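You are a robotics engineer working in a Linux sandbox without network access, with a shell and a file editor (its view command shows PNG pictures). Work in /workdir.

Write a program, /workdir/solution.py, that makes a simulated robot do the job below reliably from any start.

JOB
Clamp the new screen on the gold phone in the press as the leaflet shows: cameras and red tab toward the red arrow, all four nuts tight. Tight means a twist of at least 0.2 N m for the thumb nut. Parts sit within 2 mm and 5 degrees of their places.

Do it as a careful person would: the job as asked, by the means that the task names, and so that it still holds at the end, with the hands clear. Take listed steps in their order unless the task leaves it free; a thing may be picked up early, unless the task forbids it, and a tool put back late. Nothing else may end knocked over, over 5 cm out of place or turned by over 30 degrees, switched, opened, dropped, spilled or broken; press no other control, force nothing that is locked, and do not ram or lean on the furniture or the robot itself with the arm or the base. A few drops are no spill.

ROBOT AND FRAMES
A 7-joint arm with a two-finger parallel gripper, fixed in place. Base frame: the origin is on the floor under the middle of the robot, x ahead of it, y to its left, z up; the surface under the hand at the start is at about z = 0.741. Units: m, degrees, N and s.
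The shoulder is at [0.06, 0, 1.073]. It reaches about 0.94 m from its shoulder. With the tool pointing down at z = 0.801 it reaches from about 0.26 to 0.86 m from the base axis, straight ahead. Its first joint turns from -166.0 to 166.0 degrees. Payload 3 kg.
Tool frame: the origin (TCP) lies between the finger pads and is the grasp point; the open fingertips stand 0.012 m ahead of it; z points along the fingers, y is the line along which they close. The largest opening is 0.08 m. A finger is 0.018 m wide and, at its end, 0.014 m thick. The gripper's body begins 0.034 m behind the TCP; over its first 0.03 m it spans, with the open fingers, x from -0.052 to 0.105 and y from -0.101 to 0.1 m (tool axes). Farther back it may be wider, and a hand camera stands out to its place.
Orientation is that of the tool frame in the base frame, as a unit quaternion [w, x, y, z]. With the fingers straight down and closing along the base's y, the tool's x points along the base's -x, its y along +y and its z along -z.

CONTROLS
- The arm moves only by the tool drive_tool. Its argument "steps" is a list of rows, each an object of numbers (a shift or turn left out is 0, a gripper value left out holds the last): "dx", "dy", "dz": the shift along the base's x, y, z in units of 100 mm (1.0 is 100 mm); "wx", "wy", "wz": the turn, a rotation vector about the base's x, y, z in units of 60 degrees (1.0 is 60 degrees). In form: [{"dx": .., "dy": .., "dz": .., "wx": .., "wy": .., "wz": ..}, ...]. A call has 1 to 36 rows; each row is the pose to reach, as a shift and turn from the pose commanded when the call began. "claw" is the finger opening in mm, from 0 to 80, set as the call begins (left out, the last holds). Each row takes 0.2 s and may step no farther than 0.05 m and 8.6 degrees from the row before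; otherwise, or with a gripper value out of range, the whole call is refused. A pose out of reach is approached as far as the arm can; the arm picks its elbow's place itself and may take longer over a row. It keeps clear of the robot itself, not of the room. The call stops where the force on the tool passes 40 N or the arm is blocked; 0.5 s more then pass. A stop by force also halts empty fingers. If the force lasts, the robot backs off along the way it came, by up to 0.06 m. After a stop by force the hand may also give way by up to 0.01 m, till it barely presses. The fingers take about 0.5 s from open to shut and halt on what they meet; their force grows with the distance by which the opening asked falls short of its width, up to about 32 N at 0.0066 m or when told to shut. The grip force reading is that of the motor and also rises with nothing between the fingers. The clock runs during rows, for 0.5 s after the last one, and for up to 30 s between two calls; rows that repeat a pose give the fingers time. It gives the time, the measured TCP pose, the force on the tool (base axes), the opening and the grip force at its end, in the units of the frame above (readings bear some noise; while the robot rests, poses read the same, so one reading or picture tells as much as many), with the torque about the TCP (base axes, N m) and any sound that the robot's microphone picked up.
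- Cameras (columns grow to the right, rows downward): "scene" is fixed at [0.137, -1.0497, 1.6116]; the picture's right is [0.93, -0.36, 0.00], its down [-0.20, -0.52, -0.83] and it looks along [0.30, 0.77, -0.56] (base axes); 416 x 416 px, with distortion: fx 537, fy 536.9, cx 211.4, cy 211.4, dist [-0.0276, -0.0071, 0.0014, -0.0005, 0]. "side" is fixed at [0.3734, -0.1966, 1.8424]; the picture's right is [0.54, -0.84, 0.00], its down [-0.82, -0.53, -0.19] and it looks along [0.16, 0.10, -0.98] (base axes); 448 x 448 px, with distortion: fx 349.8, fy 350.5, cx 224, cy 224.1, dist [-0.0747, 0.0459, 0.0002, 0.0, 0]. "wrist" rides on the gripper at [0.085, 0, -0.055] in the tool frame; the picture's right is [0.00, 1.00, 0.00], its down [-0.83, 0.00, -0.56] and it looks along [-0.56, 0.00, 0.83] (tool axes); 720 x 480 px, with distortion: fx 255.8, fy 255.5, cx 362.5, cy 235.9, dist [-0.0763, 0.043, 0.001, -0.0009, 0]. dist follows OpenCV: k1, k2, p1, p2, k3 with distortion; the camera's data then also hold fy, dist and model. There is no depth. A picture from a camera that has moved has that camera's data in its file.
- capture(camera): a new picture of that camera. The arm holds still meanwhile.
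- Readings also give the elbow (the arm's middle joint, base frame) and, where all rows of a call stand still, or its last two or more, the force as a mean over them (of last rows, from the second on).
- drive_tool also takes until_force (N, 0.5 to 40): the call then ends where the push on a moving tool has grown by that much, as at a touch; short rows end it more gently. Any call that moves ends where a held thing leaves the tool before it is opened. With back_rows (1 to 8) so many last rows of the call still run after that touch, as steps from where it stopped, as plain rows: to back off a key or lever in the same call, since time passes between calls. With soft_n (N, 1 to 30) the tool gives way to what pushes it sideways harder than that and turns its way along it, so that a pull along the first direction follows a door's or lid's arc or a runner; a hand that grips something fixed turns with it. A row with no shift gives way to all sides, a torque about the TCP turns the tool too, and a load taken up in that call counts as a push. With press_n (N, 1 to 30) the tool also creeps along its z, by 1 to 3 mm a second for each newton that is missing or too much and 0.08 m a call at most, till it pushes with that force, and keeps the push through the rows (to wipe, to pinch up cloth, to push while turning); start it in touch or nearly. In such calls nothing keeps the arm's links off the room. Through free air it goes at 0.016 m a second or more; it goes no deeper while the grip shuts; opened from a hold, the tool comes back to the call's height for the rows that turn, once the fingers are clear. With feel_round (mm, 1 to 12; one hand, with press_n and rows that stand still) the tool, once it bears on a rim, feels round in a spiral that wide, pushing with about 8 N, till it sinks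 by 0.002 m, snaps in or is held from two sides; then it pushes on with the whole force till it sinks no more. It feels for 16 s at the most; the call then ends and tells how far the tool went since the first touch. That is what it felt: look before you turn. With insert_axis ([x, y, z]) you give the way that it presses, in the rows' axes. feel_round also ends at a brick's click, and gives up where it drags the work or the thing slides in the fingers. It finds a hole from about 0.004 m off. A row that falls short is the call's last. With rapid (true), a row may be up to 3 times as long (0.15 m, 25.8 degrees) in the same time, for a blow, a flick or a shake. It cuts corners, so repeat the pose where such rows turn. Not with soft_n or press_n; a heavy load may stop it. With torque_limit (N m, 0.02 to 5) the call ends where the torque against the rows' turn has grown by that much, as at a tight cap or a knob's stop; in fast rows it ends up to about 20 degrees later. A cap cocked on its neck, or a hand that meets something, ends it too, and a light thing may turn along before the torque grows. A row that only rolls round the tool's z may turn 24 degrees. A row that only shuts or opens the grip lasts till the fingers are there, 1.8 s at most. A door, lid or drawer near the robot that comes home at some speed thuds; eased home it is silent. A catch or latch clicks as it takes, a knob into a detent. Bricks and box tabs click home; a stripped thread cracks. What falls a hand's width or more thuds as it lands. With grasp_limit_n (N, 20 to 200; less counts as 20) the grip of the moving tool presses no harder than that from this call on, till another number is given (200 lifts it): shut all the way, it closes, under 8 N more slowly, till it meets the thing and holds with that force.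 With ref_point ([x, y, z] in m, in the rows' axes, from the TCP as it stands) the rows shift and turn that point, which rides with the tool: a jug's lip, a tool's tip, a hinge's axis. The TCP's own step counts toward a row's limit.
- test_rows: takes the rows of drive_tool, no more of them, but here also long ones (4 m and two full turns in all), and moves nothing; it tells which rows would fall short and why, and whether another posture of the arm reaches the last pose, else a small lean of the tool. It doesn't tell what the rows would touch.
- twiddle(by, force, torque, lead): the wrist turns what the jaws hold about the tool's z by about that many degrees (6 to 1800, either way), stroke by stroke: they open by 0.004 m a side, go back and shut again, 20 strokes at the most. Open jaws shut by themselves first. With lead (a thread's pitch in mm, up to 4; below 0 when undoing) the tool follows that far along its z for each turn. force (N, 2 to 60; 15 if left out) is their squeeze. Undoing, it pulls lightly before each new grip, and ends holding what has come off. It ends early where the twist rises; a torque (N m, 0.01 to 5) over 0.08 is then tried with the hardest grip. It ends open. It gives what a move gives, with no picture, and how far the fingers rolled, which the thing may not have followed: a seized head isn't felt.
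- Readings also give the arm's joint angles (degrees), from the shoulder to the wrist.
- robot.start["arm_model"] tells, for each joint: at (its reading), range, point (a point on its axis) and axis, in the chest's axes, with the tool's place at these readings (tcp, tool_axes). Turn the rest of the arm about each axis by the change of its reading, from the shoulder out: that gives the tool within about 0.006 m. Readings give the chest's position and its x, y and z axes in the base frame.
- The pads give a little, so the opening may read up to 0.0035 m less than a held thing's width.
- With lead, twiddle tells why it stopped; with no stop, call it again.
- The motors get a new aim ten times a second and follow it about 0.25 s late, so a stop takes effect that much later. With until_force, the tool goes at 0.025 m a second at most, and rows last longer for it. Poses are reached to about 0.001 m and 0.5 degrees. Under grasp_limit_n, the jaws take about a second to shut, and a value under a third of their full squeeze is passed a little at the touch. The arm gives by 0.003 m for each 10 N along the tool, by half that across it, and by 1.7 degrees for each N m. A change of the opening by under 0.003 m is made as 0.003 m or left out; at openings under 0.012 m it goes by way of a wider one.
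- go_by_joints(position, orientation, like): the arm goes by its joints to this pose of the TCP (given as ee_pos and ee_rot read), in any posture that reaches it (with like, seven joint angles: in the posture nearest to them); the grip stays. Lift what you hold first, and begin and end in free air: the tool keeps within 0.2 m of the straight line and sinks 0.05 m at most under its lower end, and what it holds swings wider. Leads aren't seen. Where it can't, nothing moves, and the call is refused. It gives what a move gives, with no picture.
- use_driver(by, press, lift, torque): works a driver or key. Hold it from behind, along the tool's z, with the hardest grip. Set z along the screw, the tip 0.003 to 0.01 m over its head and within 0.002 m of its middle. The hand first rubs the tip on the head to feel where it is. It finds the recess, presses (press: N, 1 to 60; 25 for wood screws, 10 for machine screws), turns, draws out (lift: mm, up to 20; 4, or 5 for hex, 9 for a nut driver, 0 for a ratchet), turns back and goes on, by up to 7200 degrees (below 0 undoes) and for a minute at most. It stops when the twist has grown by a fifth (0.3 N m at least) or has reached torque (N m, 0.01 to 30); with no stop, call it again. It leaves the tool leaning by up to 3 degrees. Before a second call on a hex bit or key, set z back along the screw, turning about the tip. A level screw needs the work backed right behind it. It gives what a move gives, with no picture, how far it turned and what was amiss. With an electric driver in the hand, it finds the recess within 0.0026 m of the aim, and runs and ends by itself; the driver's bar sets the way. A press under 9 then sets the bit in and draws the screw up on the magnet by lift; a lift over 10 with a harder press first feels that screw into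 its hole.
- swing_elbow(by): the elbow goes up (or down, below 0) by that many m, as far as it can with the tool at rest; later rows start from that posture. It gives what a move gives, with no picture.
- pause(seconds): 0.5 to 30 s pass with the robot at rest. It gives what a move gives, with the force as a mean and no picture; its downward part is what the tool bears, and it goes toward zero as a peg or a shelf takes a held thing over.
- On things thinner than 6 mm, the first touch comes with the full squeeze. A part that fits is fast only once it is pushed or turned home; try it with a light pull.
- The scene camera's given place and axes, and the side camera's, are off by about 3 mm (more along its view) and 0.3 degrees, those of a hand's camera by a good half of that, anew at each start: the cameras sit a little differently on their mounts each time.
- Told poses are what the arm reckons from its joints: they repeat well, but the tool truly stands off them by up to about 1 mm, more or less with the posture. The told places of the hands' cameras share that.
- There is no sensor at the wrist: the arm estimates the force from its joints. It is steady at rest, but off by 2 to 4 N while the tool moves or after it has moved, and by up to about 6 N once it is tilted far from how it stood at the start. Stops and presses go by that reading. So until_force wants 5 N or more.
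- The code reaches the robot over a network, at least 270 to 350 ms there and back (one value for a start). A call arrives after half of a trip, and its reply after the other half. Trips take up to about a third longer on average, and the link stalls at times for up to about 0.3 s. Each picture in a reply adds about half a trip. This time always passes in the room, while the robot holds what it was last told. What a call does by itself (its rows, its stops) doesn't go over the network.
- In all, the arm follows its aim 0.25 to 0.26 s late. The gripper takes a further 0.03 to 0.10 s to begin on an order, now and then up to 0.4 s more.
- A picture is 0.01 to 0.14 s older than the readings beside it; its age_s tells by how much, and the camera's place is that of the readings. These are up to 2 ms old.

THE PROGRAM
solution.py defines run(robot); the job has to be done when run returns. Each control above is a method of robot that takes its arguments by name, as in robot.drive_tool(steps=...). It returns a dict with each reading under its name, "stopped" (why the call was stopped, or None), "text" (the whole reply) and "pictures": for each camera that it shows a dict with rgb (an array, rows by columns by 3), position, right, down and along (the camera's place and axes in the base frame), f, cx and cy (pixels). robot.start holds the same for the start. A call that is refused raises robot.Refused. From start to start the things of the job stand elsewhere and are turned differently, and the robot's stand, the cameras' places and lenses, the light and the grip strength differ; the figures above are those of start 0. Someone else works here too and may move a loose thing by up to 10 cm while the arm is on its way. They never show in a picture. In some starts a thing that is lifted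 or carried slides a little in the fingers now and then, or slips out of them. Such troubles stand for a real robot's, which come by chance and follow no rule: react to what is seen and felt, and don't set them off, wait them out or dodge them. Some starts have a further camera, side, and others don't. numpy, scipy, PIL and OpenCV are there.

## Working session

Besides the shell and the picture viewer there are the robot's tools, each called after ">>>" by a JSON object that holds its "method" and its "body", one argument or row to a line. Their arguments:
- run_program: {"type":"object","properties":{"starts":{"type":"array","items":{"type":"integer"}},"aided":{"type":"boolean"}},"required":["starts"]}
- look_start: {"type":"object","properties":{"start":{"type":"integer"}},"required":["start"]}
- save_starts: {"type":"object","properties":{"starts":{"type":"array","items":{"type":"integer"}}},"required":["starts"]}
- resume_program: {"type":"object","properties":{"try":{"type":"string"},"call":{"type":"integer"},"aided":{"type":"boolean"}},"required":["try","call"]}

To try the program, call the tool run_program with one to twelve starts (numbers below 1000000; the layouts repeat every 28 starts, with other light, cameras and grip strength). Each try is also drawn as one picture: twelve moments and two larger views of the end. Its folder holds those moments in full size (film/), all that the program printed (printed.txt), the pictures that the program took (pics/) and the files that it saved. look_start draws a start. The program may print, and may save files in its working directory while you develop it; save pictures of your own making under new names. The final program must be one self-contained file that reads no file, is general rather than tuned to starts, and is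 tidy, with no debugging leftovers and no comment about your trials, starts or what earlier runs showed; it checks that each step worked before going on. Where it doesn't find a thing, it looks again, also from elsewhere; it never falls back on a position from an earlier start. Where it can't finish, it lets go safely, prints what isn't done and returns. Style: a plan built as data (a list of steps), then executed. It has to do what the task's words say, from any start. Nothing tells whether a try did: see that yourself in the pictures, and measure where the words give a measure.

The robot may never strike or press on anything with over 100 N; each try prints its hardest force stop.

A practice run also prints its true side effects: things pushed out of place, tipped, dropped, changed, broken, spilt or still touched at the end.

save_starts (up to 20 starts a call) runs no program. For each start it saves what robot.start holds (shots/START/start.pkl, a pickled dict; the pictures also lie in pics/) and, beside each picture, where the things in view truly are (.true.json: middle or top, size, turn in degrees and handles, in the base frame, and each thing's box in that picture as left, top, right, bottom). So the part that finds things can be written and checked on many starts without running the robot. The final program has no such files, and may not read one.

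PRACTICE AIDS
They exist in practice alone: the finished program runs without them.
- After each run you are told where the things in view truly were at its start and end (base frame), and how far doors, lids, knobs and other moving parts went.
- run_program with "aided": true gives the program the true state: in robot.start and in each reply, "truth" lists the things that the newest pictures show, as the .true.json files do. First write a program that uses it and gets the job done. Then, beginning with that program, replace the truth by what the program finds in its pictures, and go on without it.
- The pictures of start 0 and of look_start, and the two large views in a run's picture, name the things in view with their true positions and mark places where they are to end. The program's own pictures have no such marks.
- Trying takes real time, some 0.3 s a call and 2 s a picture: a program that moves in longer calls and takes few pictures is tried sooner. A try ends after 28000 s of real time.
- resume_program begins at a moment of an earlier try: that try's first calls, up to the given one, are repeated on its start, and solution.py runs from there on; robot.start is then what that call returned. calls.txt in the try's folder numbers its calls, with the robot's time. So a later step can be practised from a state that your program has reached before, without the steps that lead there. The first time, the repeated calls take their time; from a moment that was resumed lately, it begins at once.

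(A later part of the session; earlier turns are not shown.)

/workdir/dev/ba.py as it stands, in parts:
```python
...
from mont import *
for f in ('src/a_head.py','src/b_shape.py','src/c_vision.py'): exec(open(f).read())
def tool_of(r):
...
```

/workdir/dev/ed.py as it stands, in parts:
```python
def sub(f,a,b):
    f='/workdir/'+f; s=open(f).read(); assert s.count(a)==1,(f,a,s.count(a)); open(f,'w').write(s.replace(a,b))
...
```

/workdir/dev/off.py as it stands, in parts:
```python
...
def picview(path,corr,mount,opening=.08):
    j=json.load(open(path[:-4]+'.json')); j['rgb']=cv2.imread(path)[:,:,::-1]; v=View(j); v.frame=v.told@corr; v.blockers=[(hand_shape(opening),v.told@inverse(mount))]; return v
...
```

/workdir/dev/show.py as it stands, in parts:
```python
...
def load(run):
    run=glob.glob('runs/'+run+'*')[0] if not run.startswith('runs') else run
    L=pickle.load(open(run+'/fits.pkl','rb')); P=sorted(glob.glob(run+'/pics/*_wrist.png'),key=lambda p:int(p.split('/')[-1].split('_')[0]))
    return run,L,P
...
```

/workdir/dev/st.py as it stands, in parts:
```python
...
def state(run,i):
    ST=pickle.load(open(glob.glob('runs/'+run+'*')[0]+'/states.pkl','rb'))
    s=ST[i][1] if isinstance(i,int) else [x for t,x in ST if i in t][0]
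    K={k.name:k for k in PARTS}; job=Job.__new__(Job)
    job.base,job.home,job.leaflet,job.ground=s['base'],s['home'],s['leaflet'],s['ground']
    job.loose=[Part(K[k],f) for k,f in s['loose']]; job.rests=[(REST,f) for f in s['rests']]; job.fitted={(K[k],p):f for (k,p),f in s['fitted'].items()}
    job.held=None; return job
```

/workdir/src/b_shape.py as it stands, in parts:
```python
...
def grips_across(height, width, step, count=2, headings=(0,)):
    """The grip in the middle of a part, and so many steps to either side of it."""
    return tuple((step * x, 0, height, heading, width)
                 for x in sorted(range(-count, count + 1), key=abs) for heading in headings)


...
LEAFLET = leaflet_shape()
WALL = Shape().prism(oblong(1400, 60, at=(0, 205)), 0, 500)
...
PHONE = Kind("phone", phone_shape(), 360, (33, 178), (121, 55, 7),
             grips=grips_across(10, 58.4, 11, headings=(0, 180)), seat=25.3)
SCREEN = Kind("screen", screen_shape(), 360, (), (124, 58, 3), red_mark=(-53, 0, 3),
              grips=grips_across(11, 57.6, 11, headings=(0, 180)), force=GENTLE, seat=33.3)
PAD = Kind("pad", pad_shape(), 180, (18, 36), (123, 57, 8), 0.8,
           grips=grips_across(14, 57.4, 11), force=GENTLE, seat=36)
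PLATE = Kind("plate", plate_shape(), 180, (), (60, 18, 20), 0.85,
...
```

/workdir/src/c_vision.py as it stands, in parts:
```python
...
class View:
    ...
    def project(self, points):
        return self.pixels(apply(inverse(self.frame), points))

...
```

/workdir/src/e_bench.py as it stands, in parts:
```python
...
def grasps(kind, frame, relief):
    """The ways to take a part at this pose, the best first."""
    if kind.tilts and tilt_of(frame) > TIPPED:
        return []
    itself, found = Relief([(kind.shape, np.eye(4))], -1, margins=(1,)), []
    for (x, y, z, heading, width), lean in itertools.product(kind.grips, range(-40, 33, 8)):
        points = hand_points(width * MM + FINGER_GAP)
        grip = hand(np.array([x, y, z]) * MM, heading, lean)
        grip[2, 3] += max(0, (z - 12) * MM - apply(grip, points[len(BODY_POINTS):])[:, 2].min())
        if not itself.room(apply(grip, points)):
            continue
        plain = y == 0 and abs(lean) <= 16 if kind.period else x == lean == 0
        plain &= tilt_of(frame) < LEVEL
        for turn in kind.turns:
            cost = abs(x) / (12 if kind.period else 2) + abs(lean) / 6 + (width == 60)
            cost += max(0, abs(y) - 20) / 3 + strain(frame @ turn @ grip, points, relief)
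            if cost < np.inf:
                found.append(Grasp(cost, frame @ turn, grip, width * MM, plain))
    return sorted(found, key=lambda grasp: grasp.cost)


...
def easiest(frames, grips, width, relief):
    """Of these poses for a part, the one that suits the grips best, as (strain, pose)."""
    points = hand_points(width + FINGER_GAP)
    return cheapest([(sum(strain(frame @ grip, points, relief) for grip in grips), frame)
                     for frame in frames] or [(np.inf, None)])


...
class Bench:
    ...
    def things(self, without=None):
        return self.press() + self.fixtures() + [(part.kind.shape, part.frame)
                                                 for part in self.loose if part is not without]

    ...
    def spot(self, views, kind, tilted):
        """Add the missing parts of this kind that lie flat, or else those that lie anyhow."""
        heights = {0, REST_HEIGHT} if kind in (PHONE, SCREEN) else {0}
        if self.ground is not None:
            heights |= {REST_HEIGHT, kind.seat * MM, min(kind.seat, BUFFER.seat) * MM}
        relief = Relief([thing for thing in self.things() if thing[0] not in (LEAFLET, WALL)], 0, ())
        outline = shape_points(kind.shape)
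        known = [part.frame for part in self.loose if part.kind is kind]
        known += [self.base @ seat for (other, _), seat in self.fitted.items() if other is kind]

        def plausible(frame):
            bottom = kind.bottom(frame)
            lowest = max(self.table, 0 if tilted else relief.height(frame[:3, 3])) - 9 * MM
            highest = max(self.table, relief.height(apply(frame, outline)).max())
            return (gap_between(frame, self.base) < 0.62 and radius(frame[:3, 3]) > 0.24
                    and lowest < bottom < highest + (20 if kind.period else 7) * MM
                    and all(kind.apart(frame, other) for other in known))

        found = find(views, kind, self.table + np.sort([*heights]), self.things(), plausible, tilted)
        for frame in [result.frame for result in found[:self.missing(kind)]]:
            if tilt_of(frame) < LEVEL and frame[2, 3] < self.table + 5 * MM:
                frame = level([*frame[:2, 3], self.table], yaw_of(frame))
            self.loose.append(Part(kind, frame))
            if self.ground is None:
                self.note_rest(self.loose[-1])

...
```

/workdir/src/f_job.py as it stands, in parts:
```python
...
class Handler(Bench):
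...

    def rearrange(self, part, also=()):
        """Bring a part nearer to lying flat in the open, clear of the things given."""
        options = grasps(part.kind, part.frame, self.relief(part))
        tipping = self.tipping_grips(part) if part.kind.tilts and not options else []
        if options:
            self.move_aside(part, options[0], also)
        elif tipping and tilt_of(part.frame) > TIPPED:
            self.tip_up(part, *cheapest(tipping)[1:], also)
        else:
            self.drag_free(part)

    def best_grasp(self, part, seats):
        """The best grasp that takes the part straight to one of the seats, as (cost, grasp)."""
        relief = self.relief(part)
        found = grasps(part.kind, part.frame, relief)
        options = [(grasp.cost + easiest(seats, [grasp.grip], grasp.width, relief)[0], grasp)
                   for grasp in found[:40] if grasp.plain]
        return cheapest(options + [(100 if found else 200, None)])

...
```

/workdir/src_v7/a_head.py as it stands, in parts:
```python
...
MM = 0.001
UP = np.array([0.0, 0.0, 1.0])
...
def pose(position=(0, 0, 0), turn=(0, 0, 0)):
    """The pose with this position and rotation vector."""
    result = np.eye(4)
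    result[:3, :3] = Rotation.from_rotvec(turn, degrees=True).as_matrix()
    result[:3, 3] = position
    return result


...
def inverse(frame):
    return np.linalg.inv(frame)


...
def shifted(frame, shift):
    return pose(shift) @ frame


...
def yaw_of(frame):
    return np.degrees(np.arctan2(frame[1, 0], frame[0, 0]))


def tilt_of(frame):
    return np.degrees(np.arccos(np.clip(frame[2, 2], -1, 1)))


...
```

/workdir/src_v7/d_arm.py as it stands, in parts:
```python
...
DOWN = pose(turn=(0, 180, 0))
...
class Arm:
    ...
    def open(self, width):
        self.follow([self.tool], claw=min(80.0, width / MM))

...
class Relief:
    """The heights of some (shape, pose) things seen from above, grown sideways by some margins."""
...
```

```bash
cd /workdir && cat src/g_job.py src/z_plan.py; cat dev/dbg.py dev/cont.sh dev/st.py dev/srch.py dev/drop.py
```

```text
# ---------------------------------------------------------------------------------------------
# The job
# ---------------------------------------------------------------------------------------------

POST_TOP = 77 * MM
POST_REACH = 0.786          # how far from the shoulder a nut can be turned with an upright hand
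POST_ROOM = 0.05            # what a post needs in front of the leaflet for the hand to swing round
POST_OPENING = 0.026
SNUG = 70.4 * MM            # the height of a nut that is about to meet its buffer
PITCH = 1 * MM
STROKE = 180
NUT_OPENING = NUT.grips[0][4] * MM + FINGER_GAP
TIGHT = 0.23                # the twist that proves 0.2 N m in spite of the noise in its reading
WRENCH = 0.42               # the twist up to which the nuts are turned
NEAR_HOME = 0.04            # how far from its first place the press may stay


class Job(Handler):

    # Making room -----------------------------------------------------------------------------

    def posts(self, base):
        return apply(base, np.c_[POSTS * MM, np.zeros(4)])

    def shortfall(self, base):
        """How much nearer the base has to come for the hand to work at all four posts."""
        return max(max(radius(post) - POST_REACH, apply(inverse(self.foot), post)[1] + POST_ROOM)
                   for post in self.posts(base))

    def wanted_base(self):
        inward = -level((0, 0, 0), azimuth(self.base[:3, 3]))[:3, 0]
        shortfall = self.shortfall(self.base)
        return shifted(self.base, inward * (shortfall + 4 * MM) * (shortfall > 0))

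    def clear_round_press(self):
        """Move the small parts that are in the way of the press, or that it would shut in."""
        base = self.wanted_base()
        press = [(BASE.shape, base), (PLATE.shape, base @ seat_of(PLATE))]
        press += [(NUT.shape, base @ seat_of(NUT, post)) for post in range(4)]
        footprint = Relief(press + self.press(), self.table)

        def grasp_cost(part, things):
            found = grasps(part.kind, part.frame, Relief(things, self.table - 4 * MM))
            return found[0].cost if found else 20

        def in_the_way(part):
            around = self.fixtures() + [(other.kind.shape, other.frame) for other in self.loose
                                        if other is not part and not other.kind.period]
            return (footprint.height(part.kind.middle(part.frame), 16) > self.table + MM
                    or grasp_cost(part, around + press) > max(5.5, grasp_cost(part, around) + 1))

        for part in [part for part in self.loose if not part.kind.period and in_the_way(part)]:
            if self.within_grasp(part):
                self.inspect(part)
                self.rearrange(part, press)

    def slide_press(self, tool, opening, shift):
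        """Grip the press at this tool pose, slide it, and see where it has come to stand."""
        arm = self.arm
        self.travel(shifted(tool, 0.045 * UP), opening)
        if arm.creep(tool, 9):
            raise Trouble("the hand met something on its way down to the press")
        arm.shut(FIRM)
        arm.drag(shift)
        self.base = shifted(self.base, (arm.tool - tool)[:3, 3] * (1, 1, 0))
        arm.open(opening)
        arm.lift(0.05)
        self.remeasure_base()

    def draw_press_near(self):
        """Draw the base by its posts, each along its diagonal so that the base does not turn."""
        wanted, footprint = self.wanted_base(), shape_points(BASE.shape)
        large = [(part.kind.shape, part.frame) for part in self.loose if part.kind.period]
        others = Relief(large + self.fixtures(), self.table - 4 * MM)
        for _ in range(8):
            options = []
            for post, length in itertools.product(self.posts(self.base), range(6, 31, 3)):
                pull = unit(post - self.base[:3, 3]) * length * MM
                moved = shifted(self.base, pull)
                if others.room(apply(moved, footprint)):
                    left = max(self.shortfall(moved) + 2 * MM, 0) + 0.2 * gap_between(moved, wanted)
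                    options.append((left, post, pull))
            if self.shortfall(self.base) <= 0 or not options:
                break
            _, post, pull = cheapest(options)
            heading, relief = np.degrees(np.arctan2(pull[1], pull[0])), self.relief()
            tools = [(strain(tool, hand_points(POST_OPENING), relief) + 3 * (turn % 180 == 0), tool)
                     for turn in (90, -90, 0, 180)
                     for tool in [hand(post + 0.055 * UP, heading + turn)]]
            self.slide_press(cheapest(tools)[1], POST_OPENING, pull)
        if self.shortfall(self.base) > 8 * MM:
            raise Trouble("the base cannot be drawn within reach")

    def slide_press_back(self):
        """If the press was drawn far, push it back by the plate's handle, with a finger's face."""
        for _ in range(4):
            shift = (self.home - self.base)[:3, 3] * (1, 1, 0)
            if np.linalg.norm(shift) < NEAR_HOME:
                return
            shift -= 0.7 * NEAR_HOME * unit(shift)
            around, options = Relief(self.fixtures(), self.table), []
            for grasp in grasps(PLATE, self.base @ self.fitted[PLATE, None], self.relief()):
                tool, opening = grasp.frame @ grasp.grip, grasp.width + FINGER_GAP
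                cost = grasp.cost + strain(shifted(tool, shift), hand_points(opening), around)
                options.append((cost - 8 * abs(tool[:3, 1] @ unit(shift)), tool, opening))
            cost, tool, opening = cheapest(options + [(np.inf, None, None)])
            if cost == np.inf:
                break
            self.slide_press(tool, opening, shift)
        raise Trouble("the press cannot be pushed back")

    def remeasure_base(self):
        angle, distance = azimuth(self.base[:3, 3]), min(radius(self.base[:3, 3]) - 0.02, 0.72)
        self.measure_base([self.look_from(angle, distance, 0.16, turn) for turn in (0, 80)], 6, 4)

    # Building the stack ----------------------------------------------------------------------

    def offset(self, frame, seat):
        """How far a part is beside its seat and over it, and how far it is turned or tilted."""
        local = inverse(self.base @ seat) @ frame
        return np.hypot(*local[:2, 3]), local[2, 3], max(tilt_of(local), abs(yaw_of(local)))

    def lower_onto(self, kind, post, doubtful=False):
        """Line the held part up over its seat and let it down. Returns that seat."""
        arm = self.arm
        seats = [self.base @ seat_of(kind, post) @ turn for turn in kind.turns]
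        if kind is NUT:
            seats = [seat for seat in seats if twist(seat @ inverse(self.held.frame)) > 90]
        _, seat = easiest(seats, [inverse(self.held.frame)], self.held_width, self.relief())
        seat = inverse(self.base) @ seat

        def tool(height):
            return shifted(self.base @ seat @ inverse(self.held.frame), height * UP)

        self.travel(tool(POST_TOP + 0.018 - kind.seat * MM))
        for attempt in range(3):
            self.measure_base([self.measure_held(doubtful or attempt > 0)])
            arm.move(tool((kind.hover + 6) * MM), 0.012)
            self.measure_base([self.measure_held()])
            arm.move(tool(kind.hover * MM))
            arm.creep(tool(-8 * MM), 7)
            if arm.tool[2, 3] - tool(0)[2, 3] > kind.fall * MM and kind in (MOULD, PLATE, BUFFER):
                arm.feel_in(9)
            self.check_hold()
            if kind.period:
                self.measure_held()
            beside, over, _ = self.offset(arm.tool @ self.held.frame, seat)
            if beside < 2 * MM and over < kind.fall * MM:
                return seat
            arm.move(tool((kind.hover + 10) * MM), 0.01)
        raise Trouble(f"the {kind.name} does not go onto its seat")

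    def accept(self, part, post):
        """Count a part as fitted if it sits in its place. Returns whether it does."""
        kind = part.kind
        seat = min((seat_of(kind, post) @ turn for turn in kind.turns),
                   key=lambda seat: self.offset(part.frame, seat)[2])
        beside, over, turned = self.offset(part.frame, seat)
        if kind is NUT:
            seat, over = shifted(seat, min(over, 0) * UP), max(over, 0)
        play, slant = (2 * MM, 3) if kind.period else (4 * MM, 9)
        if beside > play or abs(over) > 2.5 * MM or turned > slant:
            return False
        self.loose.remove(part)
        self.fitted[kind, post] = seat
        return True

    def is_in(self, kind, post):
        """Whether a part sits in this place, after a close look at any that seems to."""
        place = self.base @ seat_of(kind, post)
        for part in [part for part in self.loose if part.kind is kind]:
            if gap_between(part.frame, place) < 8 * MM and (kind, post) not in self.fitted:
                self.inspect(part)
                self.accept(part, post)
        return (kind, post) in self.fitted

    def put_in(self, kind, post=None):
        if self.is_in(kind, post):
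            return
        self.fetch(kind, post)
        seat = self.lower_onto(kind, post)
        part, views = self.let_go(), [self.look()]
        result = best_fit(views, kind.shape, self.base @ seat, leeway(kind, 2, 2, 0.5, 1),
                          self.things(part), kind.usual_share - 0.05)
        if result.suits(kind) and marked(views, kind, result.frame):
            part.frame = result.frame
            if self.accept(part, post):
                return
        part.frame = self.base @ seat
        if not self.is_in(kind, post):
            raise Trouble(f"the {kind.name} does not sit in its place")

    # The nuts --------------------------------------------------------------------------------

    def start_nut(self, post):
        """Set a nut on its post and turn it, with a light push, until the thread holds it."""
        arm = self.arm
        self.fetch(NUT, post)
        arm.shut(FIRM)
        for attempt in range(3):
            seat = self.lower_onto(NUT, post, doubtful=attempt > 0)
            _, over, _ = self.offset(arm.tool @ self.held.frame, seat)
            pushed = self.base @ shifted(seat, (over - (1 + attempt / 2) * MM) * UP)
            tools = [pushed @ level(angle / 360 * PITCH * UP, angle) @ inverse(self.held.frame)
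                     for angle in np.linspace(0, -twist(arm.tool) - 125, 40)]
            arm.follow(tools[:20])
            arm.follow(tools[20:])
            caught = arm.tug()
            self.check_hold()
            if caught:
                self.fitted[NUT, post], self.held = shifted(seat, -PITCH / 2 * UP), None
                arm.open(NUT_OPENING)
                return arm.lift(0.025, 0.0125)
        raise Trouble("the thread does not take the nut")

    def nut_grip(self, post):
        """The tool pose in which a stroke on a nut begins."""
        place = apply(self.base @ self.fitted[NUT, post], NUT.grips[0][2] * MM * UP)
        return hand(place, azimuth(place) + MIDDLE_TWIST + 85)

    def measure_nut(self, post):
        """Go over the nut on a post. Returns its height."""
        self.travel(shifted(self.nut_grip(post), 0.028 * UP), NUT_OPENING)
        views, seat = [self.look()], self.fitted.pop((NUT, post))
        result = best_fit(views, NUT.shape, self.base @ seat, leeway(NUT, 0.5, 2, 0.1, 0),
                          self.things(), NUT.usual_share)
        beside, over, _ = self.offset(result.frame, seat)
        if not result.suits(NUT) or beside > 2 * MM:
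            raise Trouble("the nut is not on its post")
        self.fitted[NUT, post] = shifted(seat, over * UP)
        return seat[2, 3] + over

    def reach_nut(self, post):
        self.arm.move(shifted(self.nut_grip(post), 0.014 * UP))
        if self.arm.creep(self.nut_grip(post), 9, 3 * MM):
            raise Trouble("the hand met something on its way down to a nut")

    def screw_on(self, post):
        """Start a nut on its post and run it down to just over its buffer."""
        arm, lead = self.arm, PITCH * STROKE / 360
        if not self.is_in(NUT, post):
            self.start_nut(post)
        for _ in range(4):
            height = min(self.measure_nut(post), NUT.seat * MM)
            if height < SNUG + PITCH:
                return
            self.reach_nut(post)
            strokes = int((height - SNUG) / lead)
            for _ in range(strokes):
                arm.roll(STROKE, sink=lead, claw=0, grasp_limit_n=FIRM)
                arm.roll(-STROKE, claw=NUT_OPENING / MM)
            self.fitted[NUT, post] = shifted(self.fitted[NUT, post], -strokes * lead * UP)
            arm.lift(0.028, 0.014)
        raise Trouble("the nut does not go down its thread")

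    def turn_hard(self, post):
        """Give a nut one stroke. Returns whether it was tight before that."""
        arm, grip = self.arm, {"claw": 0, "grasp_limit_n": FIRM}
        self.measure_nut(post)
        self.reach_nut(post)
        was_tight = arm.roll(70, step=4, torque_limit=TIGHT, **grip)
        arm.open(NUT_OPENING)
        arm.roll(STROKE - 70, step=8, torque_limit=WRENCH, **grip)
        arm.open(NUT_OPENING)
        arm.lift(0.028, 0.014)
        return was_tight

    def tighten(self):
        """Go over the nuts crosswise until, in three rounds, all four were tight already."""
        for post in range(4):
            if (NUT, post) not in self.fitted:
                self.screw_on(post)
        proofs = 0
        for _ in range(16):
            self.remeasure_base()
            proofs += all([self.turn_hard(post) for post in range(4)])
            if proofs == 3:
                return
        raise Trouble("the nuts do not become tight")

    # Getting clear ---------------------------------------------------------------------------

    def withdraw(self):
        """Put back whatever the hand holds, and draw the hand up."""
        if self.holds():
            self.touch_down(self.taken_from)
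            self.let_go()
        self.held = None
        self.arm.open(self.arm.opening + FINGER_GAP)
        self.arm.lift(np.clip(self.table + 0.2 - self.arm.tool[2, 3], 0, 0.1))

    def recover(self):
        """Get the hand empty and clear, and look at everything again."""
        self.withdraw()
        if self.leaflet is not None:
            try:
                self.remeasure_base()
            except Trouble:
                self.find_base()
                self.remeasure_base()
            self.find_parts()
        elif self.base is not None:
            self.find_base()


PLAN = [
    ("find the press base", Job.find_base),
    ("measure the base and the camera", Job.calibrate),
    ("find the leaflet", Job.find_leaflet),
    ("find the parts", Job.find_parts),
    ("clear the room round the press", Job.clear_round_press),
    ("bring the press within reach", Job.draw_press_near),
    ("set the mould on the two pins", Job.put_in, MOULD),
    ("lay the phone in the mould, cameras toward the arrow", Job.put_in, PHONE),
    ("lay the screen on the phone, red tab toward the arrow", Job.put_in, SCREEN),
    ("lay the pad on the screen", Job.put_in, PAD),
    ("slide the plate onto the four posts", Job.put_in, PLATE),
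    *[(f"put a buffer on post {post + 1}", Job.put_in, BUFFER, post) for post in range(4)],
    *[(f"screw a nut onto post {post + 1}", Job.screw_on, post) for post in range(4)],
    ("tighten the four nuts crosswise", Job.tighten),
    ("put the press back near its first place", Job.slide_press_back),
    ("take the hand away", Job.withdraw),
]
ATTEMPTS = 5


def run(robot):
    job, mishaps = Job(robot), (Trouble, robot.Refused, ValueError)
    for number, (title, action, *arguments) in enumerate(PLAN):
        for attempt in range(ATTEMPTS):
            try:
                if attempt:
                    job.recover()
                action(job, *arguments)
                break
            except mishaps as trouble:
                print(f"Trouble with the step '{title}': {trouble}.")
        else:
            with suppress(*mishaps):
                job.withdraw()
            print("Not done: " + "; ".join(step[0] for step in PLAN[number:]) + ".")
            return
    print("The screen is clamped on the phone, and all four nuts are tight.")


import pickle as _pk, time as _tm, traceback as _tb
_CAP=3200; _LOG=[]; _JL=[]; _R=[None]; _D=[0]
def _P(F): return '%s y%.1f t%.1f'%((F[:3,3]*1000).round(1).tolist(),yaw_of(F),tilt_of(F))
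class _Rec:
    def __init__(s,r): s.r=r; s.start=r.start; s.last=r.start; s.Refused=r.Refused; s.n=0; s.pics=0; s.truth=r.start.get('truth')
    def __getattr__(s,name):
        def call(**k):
            if s.last['time']>_CAP: raise SystemError('time cap')
            o=getattr(s.r,name)(**k); s.n+=1
            if name=='capture': s.pics+=1; s.truth=o.get('truth')
            elif 'ee_pos' in o:
                s.last=o; snd=[l for l in o['text'].split('\n') if l.startswith(('sound','heard','mic')) or 'thud' in l or 'click' in l or 'crack' in l]
                _JL.append((s.n,name,o['time'],o['ee_pos'],o['joint angles'],o['opening'],o['grip_force']))
                if 'feel_round' in k: print('      feel:',[l for l in o['text'].split('\n') if 'fe' in l or 'sank' in l])
                if (o['stopped'] and 'torque_limit' not in k) or snd or name!='drive_tool': print('      #%d %s t%.0f z%.1f F%s op%.1f | %s %s'%(s.n,name,o['time'],o['ee_pos'][2]*1e3,o['ft_force'],o['opening']*1e3,(o['stopped'] or '')[:75],snd or ''),*([round(k['by']),o.get('fingers rolled'),o['joint angles'][2::4]] if name in('twiddle','swing_elbow') else []))
            return o
        return call
def _wrap(cls,name,post=None):
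    f=getattr(cls,name)
    def g(self,*a,**k):
        r=f(self,*a,**k)
        if post: post(self,r,*a)
        return r
    setattr(cls,name,g)
_bf=best_fit
def best_fit(views,shape,guess,spread,*a,**k):
    r=_bf(views,shape,guess,spread,*a,**k); import sys; who=sys._getframe(1).f_code.co_name
    if who!='find':
        d=inverse(guess)@r.frame; print('      #%d p%d %s %.2f n%d d%s r%s'%(_R[0].n,_R[0].pics,who,r.share,r.count,(d[:3,3]*1e3).round(1).tolist(),turn_between(np.eye(4),d).round(1).tolist()))
        _LOG.append((who,_R[0].pics,[(v.frame,v.told,v.blockers[0][1],_R[0].last["opening"]) for v in views],[k.name for k in (BASE,*PARTS) if k.shape is shape],guess,r.frame,_R[0].truth))
    return r
def _gr(self,r,part,g): print('    took',part.kind.name,'cost %.1f'%g.cost,'grip',(g.grip[:3,3]*1e3).round(1).tolist(),'tilt %.0f twist %.0f r %.3f'%(tilt_of(g.grip@DOWN),twist(self.arm.tool),radius(self.arm.tool[:3,3])),'op %.1f'%(self.arm.opening*1e3))
_wrap(Job,'take',_gr)
_wrap(Job,'offset',lambda s,r,*a:r[2]<12 and print('      offset %.1f over %.1f turn %.1f'%(r[0]*1e3,r[1]*1e3,r[2])))

_wrap(Job,'remeasure_base',lambda s,r,*a:print('    base',_P(s.base),'short %.1f'%(s.shortfall(s.base)*1e3) if s.leaflet is not None else ''))
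_wrap(Job,'spot',lambda s,r,v,k,w:(s.missing(k) or w) and print('    missing',k.name,s.missing(k),'views',len(v),w,'cpu%.0f'%_tm.process_time()))
_wrap(Job,'measure_nut',lambda s,r,p:print('    nut',p,'%.1f'%(r*1e3),[(t['name'][:9],t['foot_top_z'][0],t['tilt']) for t in _R[0].truth or [] if t['name'] in('thumb nut','pressure plate') and t['centre'][2]>.79]))
_wrap(Job,'inspect',lambda s,r,p:print('    seen',_P(p.frame),[(t['foot_top_z'][0],t['tilt']) for t in _R[0].truth or [] if np.linalg.norm(t['centre'][:2]-p.frame[:2,3])<.01 and 'rest' not in t['name']]))
_J=[None]
_wrap(Job,'turn_hard',lambda s,r,p:print('    hard',p,int(r),'j7',[round(_JL[i][4][6]) for i in range(-6,0)]))
_ST=[]
def _state(j): return dict(base=j.base,home=j.home,leaflet=j.leaflet,ground=j.ground,loose=[(p.kind.name,p.frame) for p in j.loose],rests=[r[1] for r in j.rests],fitted={(k.name,p):f for (k,p),f in j.fitted.items()},tool=j.arm.tool.copy(),correction=j.arm.correction,mount=j.arm.mount,n=_R[0].n,pics=_R[0].pics)
_rc=Job.recover
def _recover(s): _ST.append(('trouble',_state(s))); return _rc(s)
Job.recover=_recover
_wrap(Job,'tip_up',lambda s,r,p,t,l,a:print('Tipped',p.kind.name,_P(p.frame),'last %.0f'%l))
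_wrap(Job,'drag_free',lambda s,r,p:print('Dragged',p.kind.name,_P(p.frame)))
_wrap(Job,'find_parts',lambda s,r:print('    parts',[(p.kind.name,_P(p.frame)) for p in s.loose if tilt_of(p.frame)>0]))
def _step(title,f):
    def g(job,*a):
        _J[0]=job; _ST.append((title,_state(job))); print('== #%d t%.0f cpu%.0f %s'%(_R[0].n,_R[0].last['time'],_tm.process_time(),title)); return f(job,*a)
    return g
PLAN=[(t,_step(t,f),*a) for t,f,*a in PLAN]
_run=run
def run(robot):
    import io,sys
    _R[0]=_Rec(robot); out=sys.stdout; f=open('debug.txt','w'); sys.stdout=f
    try: _run(_R[0])
    except Exception: _tb.print_exc(file=f)
    finally: sys.stdout=out; f.close(); _pk.dump(_LOG,open('fits.pkl','wb')); _pk.dump(_ST,open('states.pkl','wb')); _pk.dump(_JL,open('joints.pkl','wb'))
    L=open('debug.txt').read().split('\n'); print('\n'.join(l[:150] for l in L if l and l[0] not in ' =' and 'injected' not in l),'| last:',[l for l in L if l.startswith('==')][-1],''.join(l.split()[2] for l in L if l.startswith('    hard')),'grip',max(j[6] for j in _JL))

_wrap(Arm,'tug',lambda s,r:print('    tug',r) if r else print('Tug missed'))
#!/bin/sh
# cont.sh run call first_step_index [extra files]: continue the plan from a logged state
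python3 dev/restore.py $1 $2 > /tmp/rs.py
cat > /tmp/ct.py <<F

PLAN=PLAN[$3:]
_Job=Job
def _mk(robot):
    global Job
    Job=_Job; return restore(robot)
Job=_mk
F
shift 3
./mk.sh dev/dbg.py /tmp/rs.py "$@" /tmp/ct.py
exec(open('dev/off.py').read())
def state(run,i):
    ST=pickle.load(open(glob.glob('runs/'+run+'*')[0]+'/states.pkl','rb'))
    s=ST[i][1] if isinstance(i,int) else [x for t,x in ST if i in t][0]
    K={k.name:k for k in PARTS}; job=Job.__new__(Job)
    job.base,job.home,job.leaflet,job.ground=s['base'],s['home'],s['leaflet'],s['ground']
    job.loose=[Part(K[k],f) for k,f in s['loose']]; job.rests=[(REST,f) for f in s['rests']]; job.fitted={(K[k],p):f for (k,p),f in s['fitted'].items()}
    job.held=None; return job
# replay the searches that followed each trouble:  srch.py shard runs...
exec(open('dev/st.py').read())
def P_(F): return '%s t%.0f'%((F[:3,3]*1000).round().astype(int).tolist(),tilt_of(F))
def searches(run):
    ST=pickle.load(open(glob.glob('runs/'+run+'*')[0]+'/states.pkl','rb'))
    return [i for i in range(len(ST)-1) if ST[i][0]=='trouble' and ST[i+1][1]['pics']-ST[i][1]['pics']>=8]
def replay(run,i,rounds=3):
    ST=pickle.load(open(glob.glob('runs/'+run+'*')[0]+'/states.pkl','rb')); _,L,P=load(run); s0,s1=ST[i][1],ST[i+1][1]
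    n=s1['pics']-s0['pics']-2; n=17 if n>=17 else 12 if n>=12 else 6
    V=[picview(P[k],s1['correction'],s1['mount']) for k in range(s1['pics']-n+1,s1['pics']+1)]
    job=state(run,i+1); old=job.loose; it=iter(V)
    def look(*a): return next(it)
    job.look_from=look; t0=time.time()
    try: job.find_parts()
    except StopIteration: pass
    used=n-len(list(it)); same=lambda p,q:p.kind is q.kind and gap_between(p.frame,q.frame)<.006
    print(run,i,ST[i+1][0][:14],'views %d->%d'%(n,used),'%.0fs'%(time.time()-t0),'new',[(p.kind.name,P_(p.frame)) for p in job.loose if not any(same(p,q) for q in old)],'gone',[(p.kind.name,P_(p.frame)) for p in old if not any(same(p,q) for q in job.loose)],'missing',[k.name for k in PARTS if job.missing(k)],flush=True)
    return job,V
if __name__=='__main__':
    todo=[(r,i) for r in sys.argv[2:] for i in searches(r)]
    for r,i in todo[int(sys.argv[1])::2]: replay(r,i)

_CAP=7000
_RG=[None]; _DONE={}
_QUOTA={MOULD:1,PHONE:1,SCREEN:1,PAD:1,PLATE:1,BUFFER:2,NUT:2}
_tv=Job.travel
def _travel(job,goal,opening=None):
    import sys
    if _RG[0] is None: _RG[0]=np.random.default_rng(int(_R[0].start['pictures']['wrist']['rgb'].sum())+_SEED)
    if not job.held or sys._getframe(1).f_code.co_name!='lower_onto': return _tv(job,goal,opening)
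    kind=job.held.kind; nth=sum(k is kind for k,_ in job.fitted)
    if _DONE.get(kind,0)>=_QUOTA[kind] or nth<2*_DONE.get(kind,0): return _tv(job,goal,opening)
    _DONE[kind]=_DONE.get(kind,0)+1; arm=job.arm
    def move(g,step=.04,**o):
        if step!=.03: return Arm.move(arm,g,step,**o)
        del arm.move
        poses=route(arm.tool,g,step)[:20]; k=int(_RG[0].integers(1,len(poses)+1))
        if k>1: arm.follow(poses[:k-1])
        arm.follow(poses[k-1:k+1],claw=min(80.,job.held_width/MM+8))
        print('Dropped',kind.name,'row',k,'of',len(poses),'at',(apply(inverse(job.base),arm.tool[:3,3])*1e3).round().tolist())
        job.held=None; raise Trouble('injected')
    arm.move=move
    return _tv(job,goal,opening)
Job.travel=_travel
_SEED=0
def _start(job,post):
    if not job.is_in(NUT,post): job.start_nut(post)
PLAN=PLAN[:15]+[('start nut %d'%p,_step('start nut %d'%p,_start),p) for p in range(4)]+PLAN[-1:]
```

```bash
cd /workdir && cat dev/ed.py dev/off.py dev/restore.py dev/fin.py; for r in 183 185; do echo == $r; cat runs/047_start$r/printed.txt | head -30; done
```

```text
def sub(f,a,b):
    f='/workdir/'+f; s=open(f).read(); assert s.count(a)==1,(f,a,s.count(a)); open(f,'w').write(s.replace(a,b))
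def between(f,a,b,new):
    f='/workdir/'+f; s=open(f).read(); assert s.count(a)==1,(f,a,s.count(a)); i=s.index(a); j=s.index(b,i) if b else len(s); open(f,'w').write(s[:i]+new+s[j:])
exec(open('dev/show.py').read().split("if __name__")[0])
def picview(path,corr,mount,opening=.08):
    j=json.load(open(path[:-4]+'.json')); j['rgb']=cv2.imread(path)[:,:,::-1]; v=View(j); v.frame=v.told@corr; v.blockers=[(hand_shape(opening),v.told@inverse(mount))]; return v
def offline(run):
    run,L,P=load(run); e=L[-1]; corr=inverse(e[2][0][1])@e[2][0][0]; mount=inverse(e[2][0][2])@e[2][0][1]
    job=Job.__new__(Job); job.leaflet=None; job.loose=[]; job.rests=[]; job.fitted={}; job.held=None
    job.base=[x for x in L if 'base' in x[0] or x[0]=='calibrate'][-1][5]
    job.ground=cv2.convexHull(np.float32([[400,-350],[800,-350],[800,350],[400,350]]))
    return job,L,lambda n:picview(P[n],corr,mount)
# restore.py run title|index -> prints python source of restore(robot) for experiments
import pickle,sys,glob,numpy as np
run=glob.glob('runs/'+sys.argv[1]+'*')[0]; ST=pickle.load(open(run+'/states.pkl','rb'))
s=[x for t,x in ST if x['n']<=int(sys.argv[2])][-1]
np.set_printoptions(precision=7,threshold=9999,linewidth=999)
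print('''
def restore(robot):
    from numpy import array, float32
    s=%r
    K={k.name:k for k in PARTS}
    job=Job.__new__(Job); arm=job.arm=Arm.__new__(Arm); arm.robot=robot; arm.note(robot.start); arm.mount,arm.correction=s['mount'],s['correction']
    job.base,job.home,job.leaflet,job.ground=s['base'],s['home'],s['leaflet'],s['ground']
    job.loose=[Part(K[k],f) for k,f in s['loose']]; job.rests=[(REST,f) for f in s['rests']]; job.fitted={(K[k],p):f for (k,p),f in s['fitted'].items()}
    job.held=None; job.held_width=0; job.taken_from=None
    return job
'''%s)
# offline views of a run made with the final build
exec(open('dev/lib.py').read())
class Run:
    def __init__(s,run):
        s.P=sorted(glob.glob(glob.glob('runs/'+run+'*')[0]+'/pics/*_wrist.png'),key=lambda p:int(p.split('/')[-1].split('_')[0]))
        s.mount=pose((.085,0,-.055)); s.mount[:3,:3]=Rotation.from_matrix(np.array([[0,1,0],[-.83,0,-.56],[-.56,0,.83]]).T).as_matrix(); s.corr=np.eye(4)
    def view(s,i,op=.08):
        j=json.load(open(s.P[i][:-4]+'.json')); j['rgb']=cv2.imread(s.P[i])[:,:,::-1]; v=View(j); v.frame=v.told@s.corr; v.tool=v.told@inverse(s.mount); v.blockers=[(hand_shape(op),v.tool)]; return v
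    def calib(s,base,idx=range(2,7)):
        r=best_fit([s.view(i) for i in idx],BASE.shape,base,[5,5,3,.02,.02,2,3,3,3,.3,.3,.3]); s.corr=r.correction; print('calib',r.share,r.frame[:3,3],yaw_of(r.frame)); return r.frame
def P_(F): return '%s y%.1f t%.1f'%((F[:3,3]*1000).round(1).tolist(),yaw_of(F),tilt_of(F))
== 183
Trouble with the step 'set the mould on the two pins': the arm was stopped (stopped in row 4: the held thing left the tool; the commanded pose is now 
Dropped mould row 10 of 12 at [13.0, -18.0, 109.0]
Dropped phone row 3 of 8 at [-82.0, -75.0, 109.0]
Trouble with the step 'lay the phone in the mould, cameras toward the arrow': the hand cannot get at the phone.
Trouble with the step 'lay the phone in the mould, cameras toward the arrow': the hand cannot get at the phone.
Trouble with the step 'lay the phone in the mould, cameras toward the arrow': the hand cannot get at the phone.
Trouble with the step 'lay the phone in the mould, cameras toward the arrow': the hand cannot get at the phone.
Not done: lay the phone in the mould, cameras toward the arrow; lay the screen on the phone, red tab toward the arrow; lay the pad on the screen; slid | last: == #282 t584 cpu147 lay the phone in the mould, cameras toward the arrow  grip 26.5
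== 185
Dropped mould row 6 of 13 at [114.0, -72.0, 111.0]
Dropped phone row 4 of 20 at [109.0, 127.0, 108.0]
Dragged phone [422.7, -150.1, 740.4] y-91.3 t0.0
Trouble with the step 'lay the phone in the mould, cameras toward the arrow': the phone is not where it was.
Trouble with the step 'lay the phone in the mould, cameras toward the arrow': the hand cannot get at the phone.
Trouble with the step 'lay the phone in the mould, cameras toward the arrow': the hand cannot get at the phone.
Trouble with the step 'lay the phone in the mould, cameras toward the arrow': the hand cannot get at the phone.
Not done: lay the phone in the mould, cameras toward the arrow; lay the screen on the phone, red tab toward the arrow; lay the pad on the screen; slid | last: == #268 t686 cpu839 lay the phone in the mould, cameras toward the arrow  grip 35.7
```

```bash
cd /workdir && cat > /tmp/e1.py <<'E'
exec(open('dev/ed.py').read())
sub('src/e_bench.py','''        relief = Relief([thing for thing in self.things() if thing[0] not in (LEAFLET, WALL)], 0, ())
''','''        things = self.things()
        relief = Relief([thing for thing in things if thing[0] not in (LEAFLET, WALL)], 0, ())
''')
sub('src/e_bench.py','np.sort([*heights]), self.things(), plausible, tilted)','np.sort([*heights]), things, plausible, tilted)')
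E
python3 /tmp/e1.py; awk 'length>100' src/*.py; ./mk.sh; cat > /tmp/t50.py <<'E'
exec(open('dev/st.py').read())
def P_(F): return '%s y%.0f t%.0f n%s'%((F[:3,3]*1000).round().astype(int).tolist(),yaw_of(F),tilt_of(F),(F[:3,:3].T@UP).round(2))
for run in ('047_start183','047_start185'):
    ST=pickle.load(open(glob.glob('runs/'+run+'*')[0]+'/states.pkl','rb'))
    for i,(t,s) in enumerate(ST):
        if i>6: print(run,i,t[:20],s['n'],[P_(f) for k,f in s['loose'] if k=='phone'],[P_(f) for f in s['rests']])
E
python3 /tmp/t50.py; ls runs/047_start183 runs/047_start183/film
```

```text
047_start183 7 trouble 93 ['[291, 573, 756] y-36 t1 n[0.01 0.01 1.  ]'] ['[291, 573, 756] y-36 t0 n[0. 0. 1.]', '[289, 709, 756] y-55 t0 n[0. 0. 1.]']
047_start183 8 set the mould on the 111 ['[290, 572, 756] y-36 t1 n[0.   0.01 1.  ]'] ['[291, 573, 756] y-36 t0 n[0. 0. 1.]', '[289, 709, 756] y-55 t0 n[0. 0. 1.]']
047_start183 9 trouble 122 ['[290, 572, 756] y-36 t1 n[0.   0.01 1.  ]'] ['[291, 573, 756] y-36 t0 n[0. 0. 1.]', '[289, 709, 756] y-55 t0 n[0. 0. 1.]']
047_start183 10 set the mould on the 140 ['[291, 573, 756] y-36 t1 n[0.01 0.02 1.  ]'] ['[291, 573, 756] y-36 t0 n[0. 0. 1.]', '[289, 709, 756] y-55 t0 n[0. 0. 1.]']
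047_start183 11 lay the phone in the 175 ['[291, 573, 756] y-36 t1 n[0.01 0.02 1.  ]'] ['[291, 573, 756] y-36 t0 n[0. 0. 1.]', '[289, 709, 756] y-55 t0 n[0. 0. 1.]']
047_start183 12 trouble 190 [] ['[291, 573, 756] y-36 t0 n[0. 0. 1.]', '[289, 709, 756] y-55 t0 n[0. 0. 1.]']
047_start183 13 lay the phone in the 208 ['[356, 577, 748] y-48 t12 n[ 0.01 -0.2   0.98]'] ['[291, 573, 756] y-36 t0 n[0. 0. 1.]', '[289, 709, 756] y-55 t0 n[0. 0. 1.]']
047_start183 14 trouble 214 ['[356, 576, 750] y-48 t15 n[ 0.   -0.27  0.96]'] ['[291, 573, 756] y-36 t0 n[0. 0. 1.]', '[289, 709, 756] y-55 t0 n[0. 0. 1.]']
047_start183 15 lay the phone in the 234 ['[356, 576, 748] y-48 t11 n[ 0.01 -0.2   0.98]'] ['[291, 573, 756] y-36 t0 n[0. 0. 1.]', '[289, 709, 756] y-55 t0 n[0. 0. 1.]']
047_start183 16 trouble 239 ['[355, 577, 749] y-48 t14 n[-0.01 -0.25  0.97]'] ['[291, 573, 756] y-36 t0 n[0. 0. 1.]', '[289, 709, 756] y-55 t0 n[0. 0. 1.]']
047_start183 17 lay the phone in the 258 ['[356, 577, 748] y-48 t12 n[ 0.01 -0.2   0.98]'] ['[291, 573, 756] y-36 t0 n[0. 0. 1.]', '[289, 709, 756] y-55 t0 n[0. 0. 1.]']
047_start183 18 trouble 263 ['[356, 577, 749] y-48 t15 n[-0.   -0.25  0.97]'] ['[291, 573, 756] y-36 t0 n[0. 0. 1.]', '[289, 709, 756] y-55 t0 n[0. 0. 1.]']
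047_start183 19 lay the phone in the 282 ['[356, 576, 749] y-48 t12 n[ 0.01 -0.2   0.98]'] ['[291, 573, 756] y-36 t0 n[0. 0. 1.]', '[289, 709, 756] y-55 t0 n[0. 0. 1.]']
047_start185 7 trouble 57 ['[511, -192, 754] y-109 t2 n[0.02 0.03 1.  ]'] ['[511, -192, 754] y-109 t0 n[0. 0. 1.]', '[645, -246, 754] y-140 t0 n[0. 0. 1.]']
047_start185 8 set the mould on the 76 ['[512, -193, 753] y-109 t2 n[0.02 0.03 1.  ]'] ['[511, -192, 754] y-109 t0 n[0. 0. 1.]', '[645, -246, 754] y-140 t0 n[0. 0. 1.]']
047_start185 9 lay the phone in the 113 ['[512, -193, 753] y-109 t2 n[0.02 0.03 1.  ]'] ['[511, -192, 754] y-109 t0 n[0. 0. 1.]', '[645, -246, 754] y-140 t0 n[0. 0. 1.]']
047_start185 10 trouble 128 [] ['[511, -192, 754] y-109 t0 n[0. 0. 1.]', '[645, -246, 754] y-140 t0 n[0. 0. 1.]']
047_start185 11 lay the phone in the 146 ['[554, -232, 740] y-91 t0 n[0. 0. 1.]'] ['[511, -192, 754] y-109 t0 n[0. 0. 1.]', '[645, -246, 754] y-140 t0 n[0. 0. 1.]']
047_start185 12 trouble 162 ['[423, -150, 740] y-91 t0 n[0. 0. 1.]'] ['[511, -192, 754] y-109 t0 n[0. 0. 1.]', '[645, -246, 754] y-140 t0 n[0. 0. 1.]']
047_start185 13 lay the phone in the 195 ['[527, -222, 740] y-94 t0 n[0. 0. 1.]'] ['[511, -192, 754] y-109 t0 n[0. 0. 1.]', '[645, -246, 754] y-140 t0 n[0. 0. 1.]']
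047_start185 14 trouble 200 ['[529, -221, 740] y-95 t0 n[ 0. -0.  1.]'] ['[511, -192, 754] y-109 t0 n[0. 0. 1.]', '[645, -246, 754] y-140 t0 n[0. 0. 1.]']
047_start185 15 lay the phone in the 232 ['[528, -222, 740] y-95 t0 n[0. 0. 1.]'] ['[511, -192, 754] y-109 t0 n[0. 0. 1.]', '[645, -246, 754] y-140 t0 n[0. 0. 1.]']
047_start185 16 trouble 237 ['[530, -221, 740] y-95 t0 n[ 0. -0.  1.]'] ['[511, -192, 754] y-109 t0 n[0. 0. 1.]', '[645, -246, 754] y-140 t0 n[0. 0. 1.]']
047_start185 17 lay the phone in the 268 ['[528, -222, 740] y-95 t0 n[0. 0. 1.]'] ['[511, -192, 754] y-109 t0 n[0. 0. 1.]', '[645, -246, 754] y-140 t0 n[0. 0. 1.]']
runs/047_start183:
calls.txt
debug.txt
film
film.png
fits.pkl
joints.pkl
pics
printed.txt
solution.py
states.pkl

runs/047_start183/film:
00_0s.png
01_25s.png
02_47s.png
03_94s.png
04_119s.png
05_154s.png
06_195s.png
07_261s.png
08_338s.png
09_399s.png
10_500s.png
11_606s.png
```

```bash
cd /workdir && cat dev/crop.py; cat > /tmp/t51.py <<'E'
exec(open('dev/st.py').read())
tiles=[]
for run,i in (('047_start183',14),('047_start185',14),('047_start185',11)):
    ST=pickle.load(open(glob.glob('runs/'+run+'*')[0]+'/states.pkl','rb')); _,L,P=load(run); s=ST[i][1]
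    if i==11: s=dict(s,pics=s['pics']+2)
    for k in (s['pics']-1,s['pics']):
        v=picview(P[k],s['correction'],s['mount']); f=[f for k,f in s['loose'] if k=='phone'][0]
        c=v.project(f[:3,3][None])[0].astype(int); im=cv2.copyMakeBorder(cv2.imread(P[k]),200,200,200,200,0)
        tiles.append(cv2.resize(im[c[1]+200-130:c[1]+200+130,c[0]+200-170:c[0]+200+170],None,fx=1.5,fy=1.5))
cv2.imwrite('view/lean.png',np.vstack([np.hstack(tiles[i:i+2]) for i in (0,2,4)]))
E
python3 /tmp/t51.py
```

```text
# crop.py run x y z half n : crops of the last pictures that see a place from nearest
exec(open('dev/fin.py').read())
def crops(run,p,half,n=3,last=40,size=330):
    R=Run(run); p=np.array([p]); V=[(i,R.view(i)) for i in range(max(0,len(R.P)-last),len(R.P))]
    V=[(i,v) for i,v in V if v.shows(p)[0] and v.contains(v.project(p),40)[0]]; V.sort(key=lambda x:np.linalg.norm(x[1].told[:3,3]-p[0])); out=[];seen=[]
    for i,v in V:
        if any(np.linalg.norm(v.told[:3,3]-q)<.05 for q in seen): continue
        seen.append(v.told[:3,3]); h=int(v.scale(p)[0]*half); im=cv2.getRectSubPix(v.image.astype(np.uint8),(2*h,2*h),tuple(map(float,v.project(p)[0])))
        im=cv2.resize(im,(size,size),interpolation=cv2.INTER_CUBIC); cv2.putText(im,'%s p%d'%(run[-3:],i),(5,20),0,.6,(255,0,0),2); out.append(im)
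        if len(out)==n: break
    return out
```

View /workdir/view/lean.png

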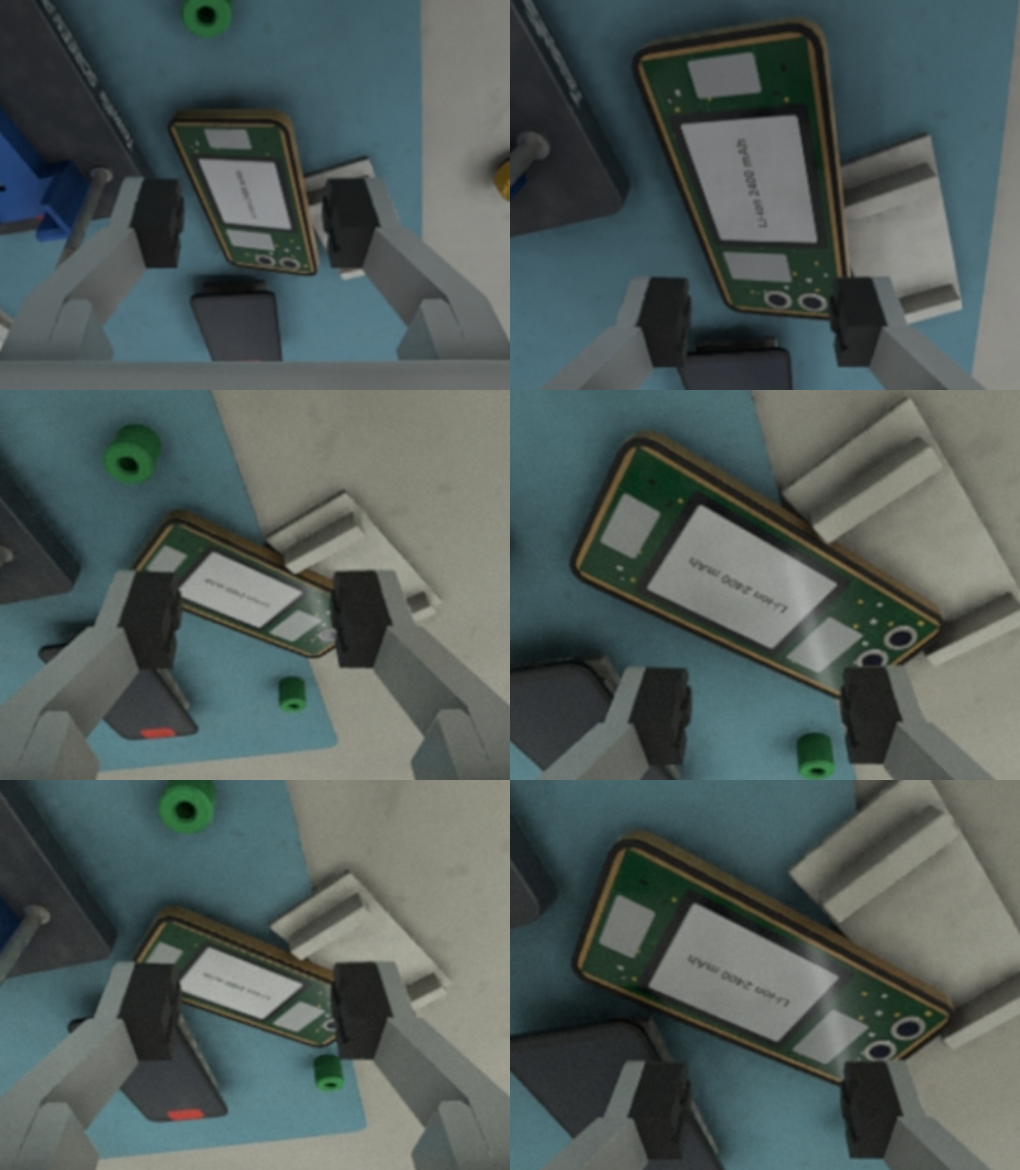

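```bash
cd /workdir && cat > /tmp/e2.py <<'E'
exec(open('dev/ed.py').read())
sub('src/b_shape.py','grips=grips_across(10, 58.4, 11, headings=(0, 180)), seat=25.3)','grips=grips_across(10, 58.4, 11, 4, (0, 180)), seat=25.3)')
sub('src/b_shape.py','grips=grips_across(11, 57.6, 11, headings=(0, 180)), force','grips=grips_across(11, 57.6, 11, 4, (0, 180)), force')
sub('src/b_shape.py','grips=grips_across(14, 57.4, 11), force','grips=grips_across(14, 57.4, 11, 4), force')
sub('src/e_bench.py','plain = y == 0 and abs(lean) <= 16 if kind.period else x == lean == 0','plain = y == 0 and abs(x) < 25 and abs(lean) <= 16 if kind.period else x == lean == 0')
sub('src/f_job.py','''        options = [(grasp.cost + easiest(seats, [grasp.grip], grasp.width, relief)[0], grasp)
                   for grasp in found[:40] if grasp.plain]
''','''        options = [(grasp.cost + easiest(seats, [grasp.grip], grasp.width, relief)[0], grasp)
                   for grasp in [grasp for grasp in found if grasp.plain][:40]]
''')
sub('src/f_job.py','''    def rearrange(self, part, also=()):
        """Bring a part nearer to lying flat in the open, clear of the things given."""
        options = grasps(part.kind, part.frame, self.relief(part))
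''','''    def loose_grasps(self, part):
        """The ways to take a part, if need be higher up or with the hand less tilted than it is."""
        kind, relief = part.kind, self.relief(part)
        roll = np.degrees(np.arcsin(part.frame[2, 1]))
        low_edge = pose((0, -np.sign(roll) * kind.grips[0][4] / 2 * MM, 0))
        for rise, share in itertools.product((0, 2 * MM), (0, 0.5, 1)):
            frame = part.frame @ low_edge @ pose(turn=(-share * roll, 0, 0)) @ inverse(low_edge)
            found = grasps(kind, shifted(frame, rise * UP), relief)
            if found or not kind.period:
                return found
        return []

    def rearrange(self, part, also=()):
        """Bring a part nearer to lying flat in the open, clear of the things given."""
        options = self.loose_grasps(part)
''')
E
python3 /tmp/e2.py; awk 'length>100' src/*.py; ./mk.sh; cat > /tmp/t52.py <<'E'
exec(open('dev/st.py').read())
for run,idx in (('047_start183',(13,14,16)),('047_start185',(11,13,14))):
    for i in idx:
        job=state(run,i); part=[p for p in job.loose if p.kind is PHONE][0]; t0=time.time()
        g=job.loose_grasps(part); print(run,i,len(g),'%.1fs'%(time.time()-t0),[('%.1f'%x.cost,(x.grip[:3,3]*1e3).round().tolist(),round(tilt_of(x.frame)),round(tilt_of(x.grip@DOWN)),x.plain) for x in g[:3]])
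E
python3 /tmp/t52.py
```

```text
047_start183 13 14 0.8s [('2.1', [-11.0, 0.0, 10.0], 12, 0, np.False_), ('3.5', [-11.0, 0.0, 11.0], 12, 8, np.False_), ('3.5', [-11.0, 0.0, 11.0], 12, 8, np.False_)]
047_start183 14 0 0.6s []
047_start183 16 0 0.6s []
047_start185 11 0 0.7s []
047_start185 13 0 1.0s []
047_start185 14 0 1.1s []
```

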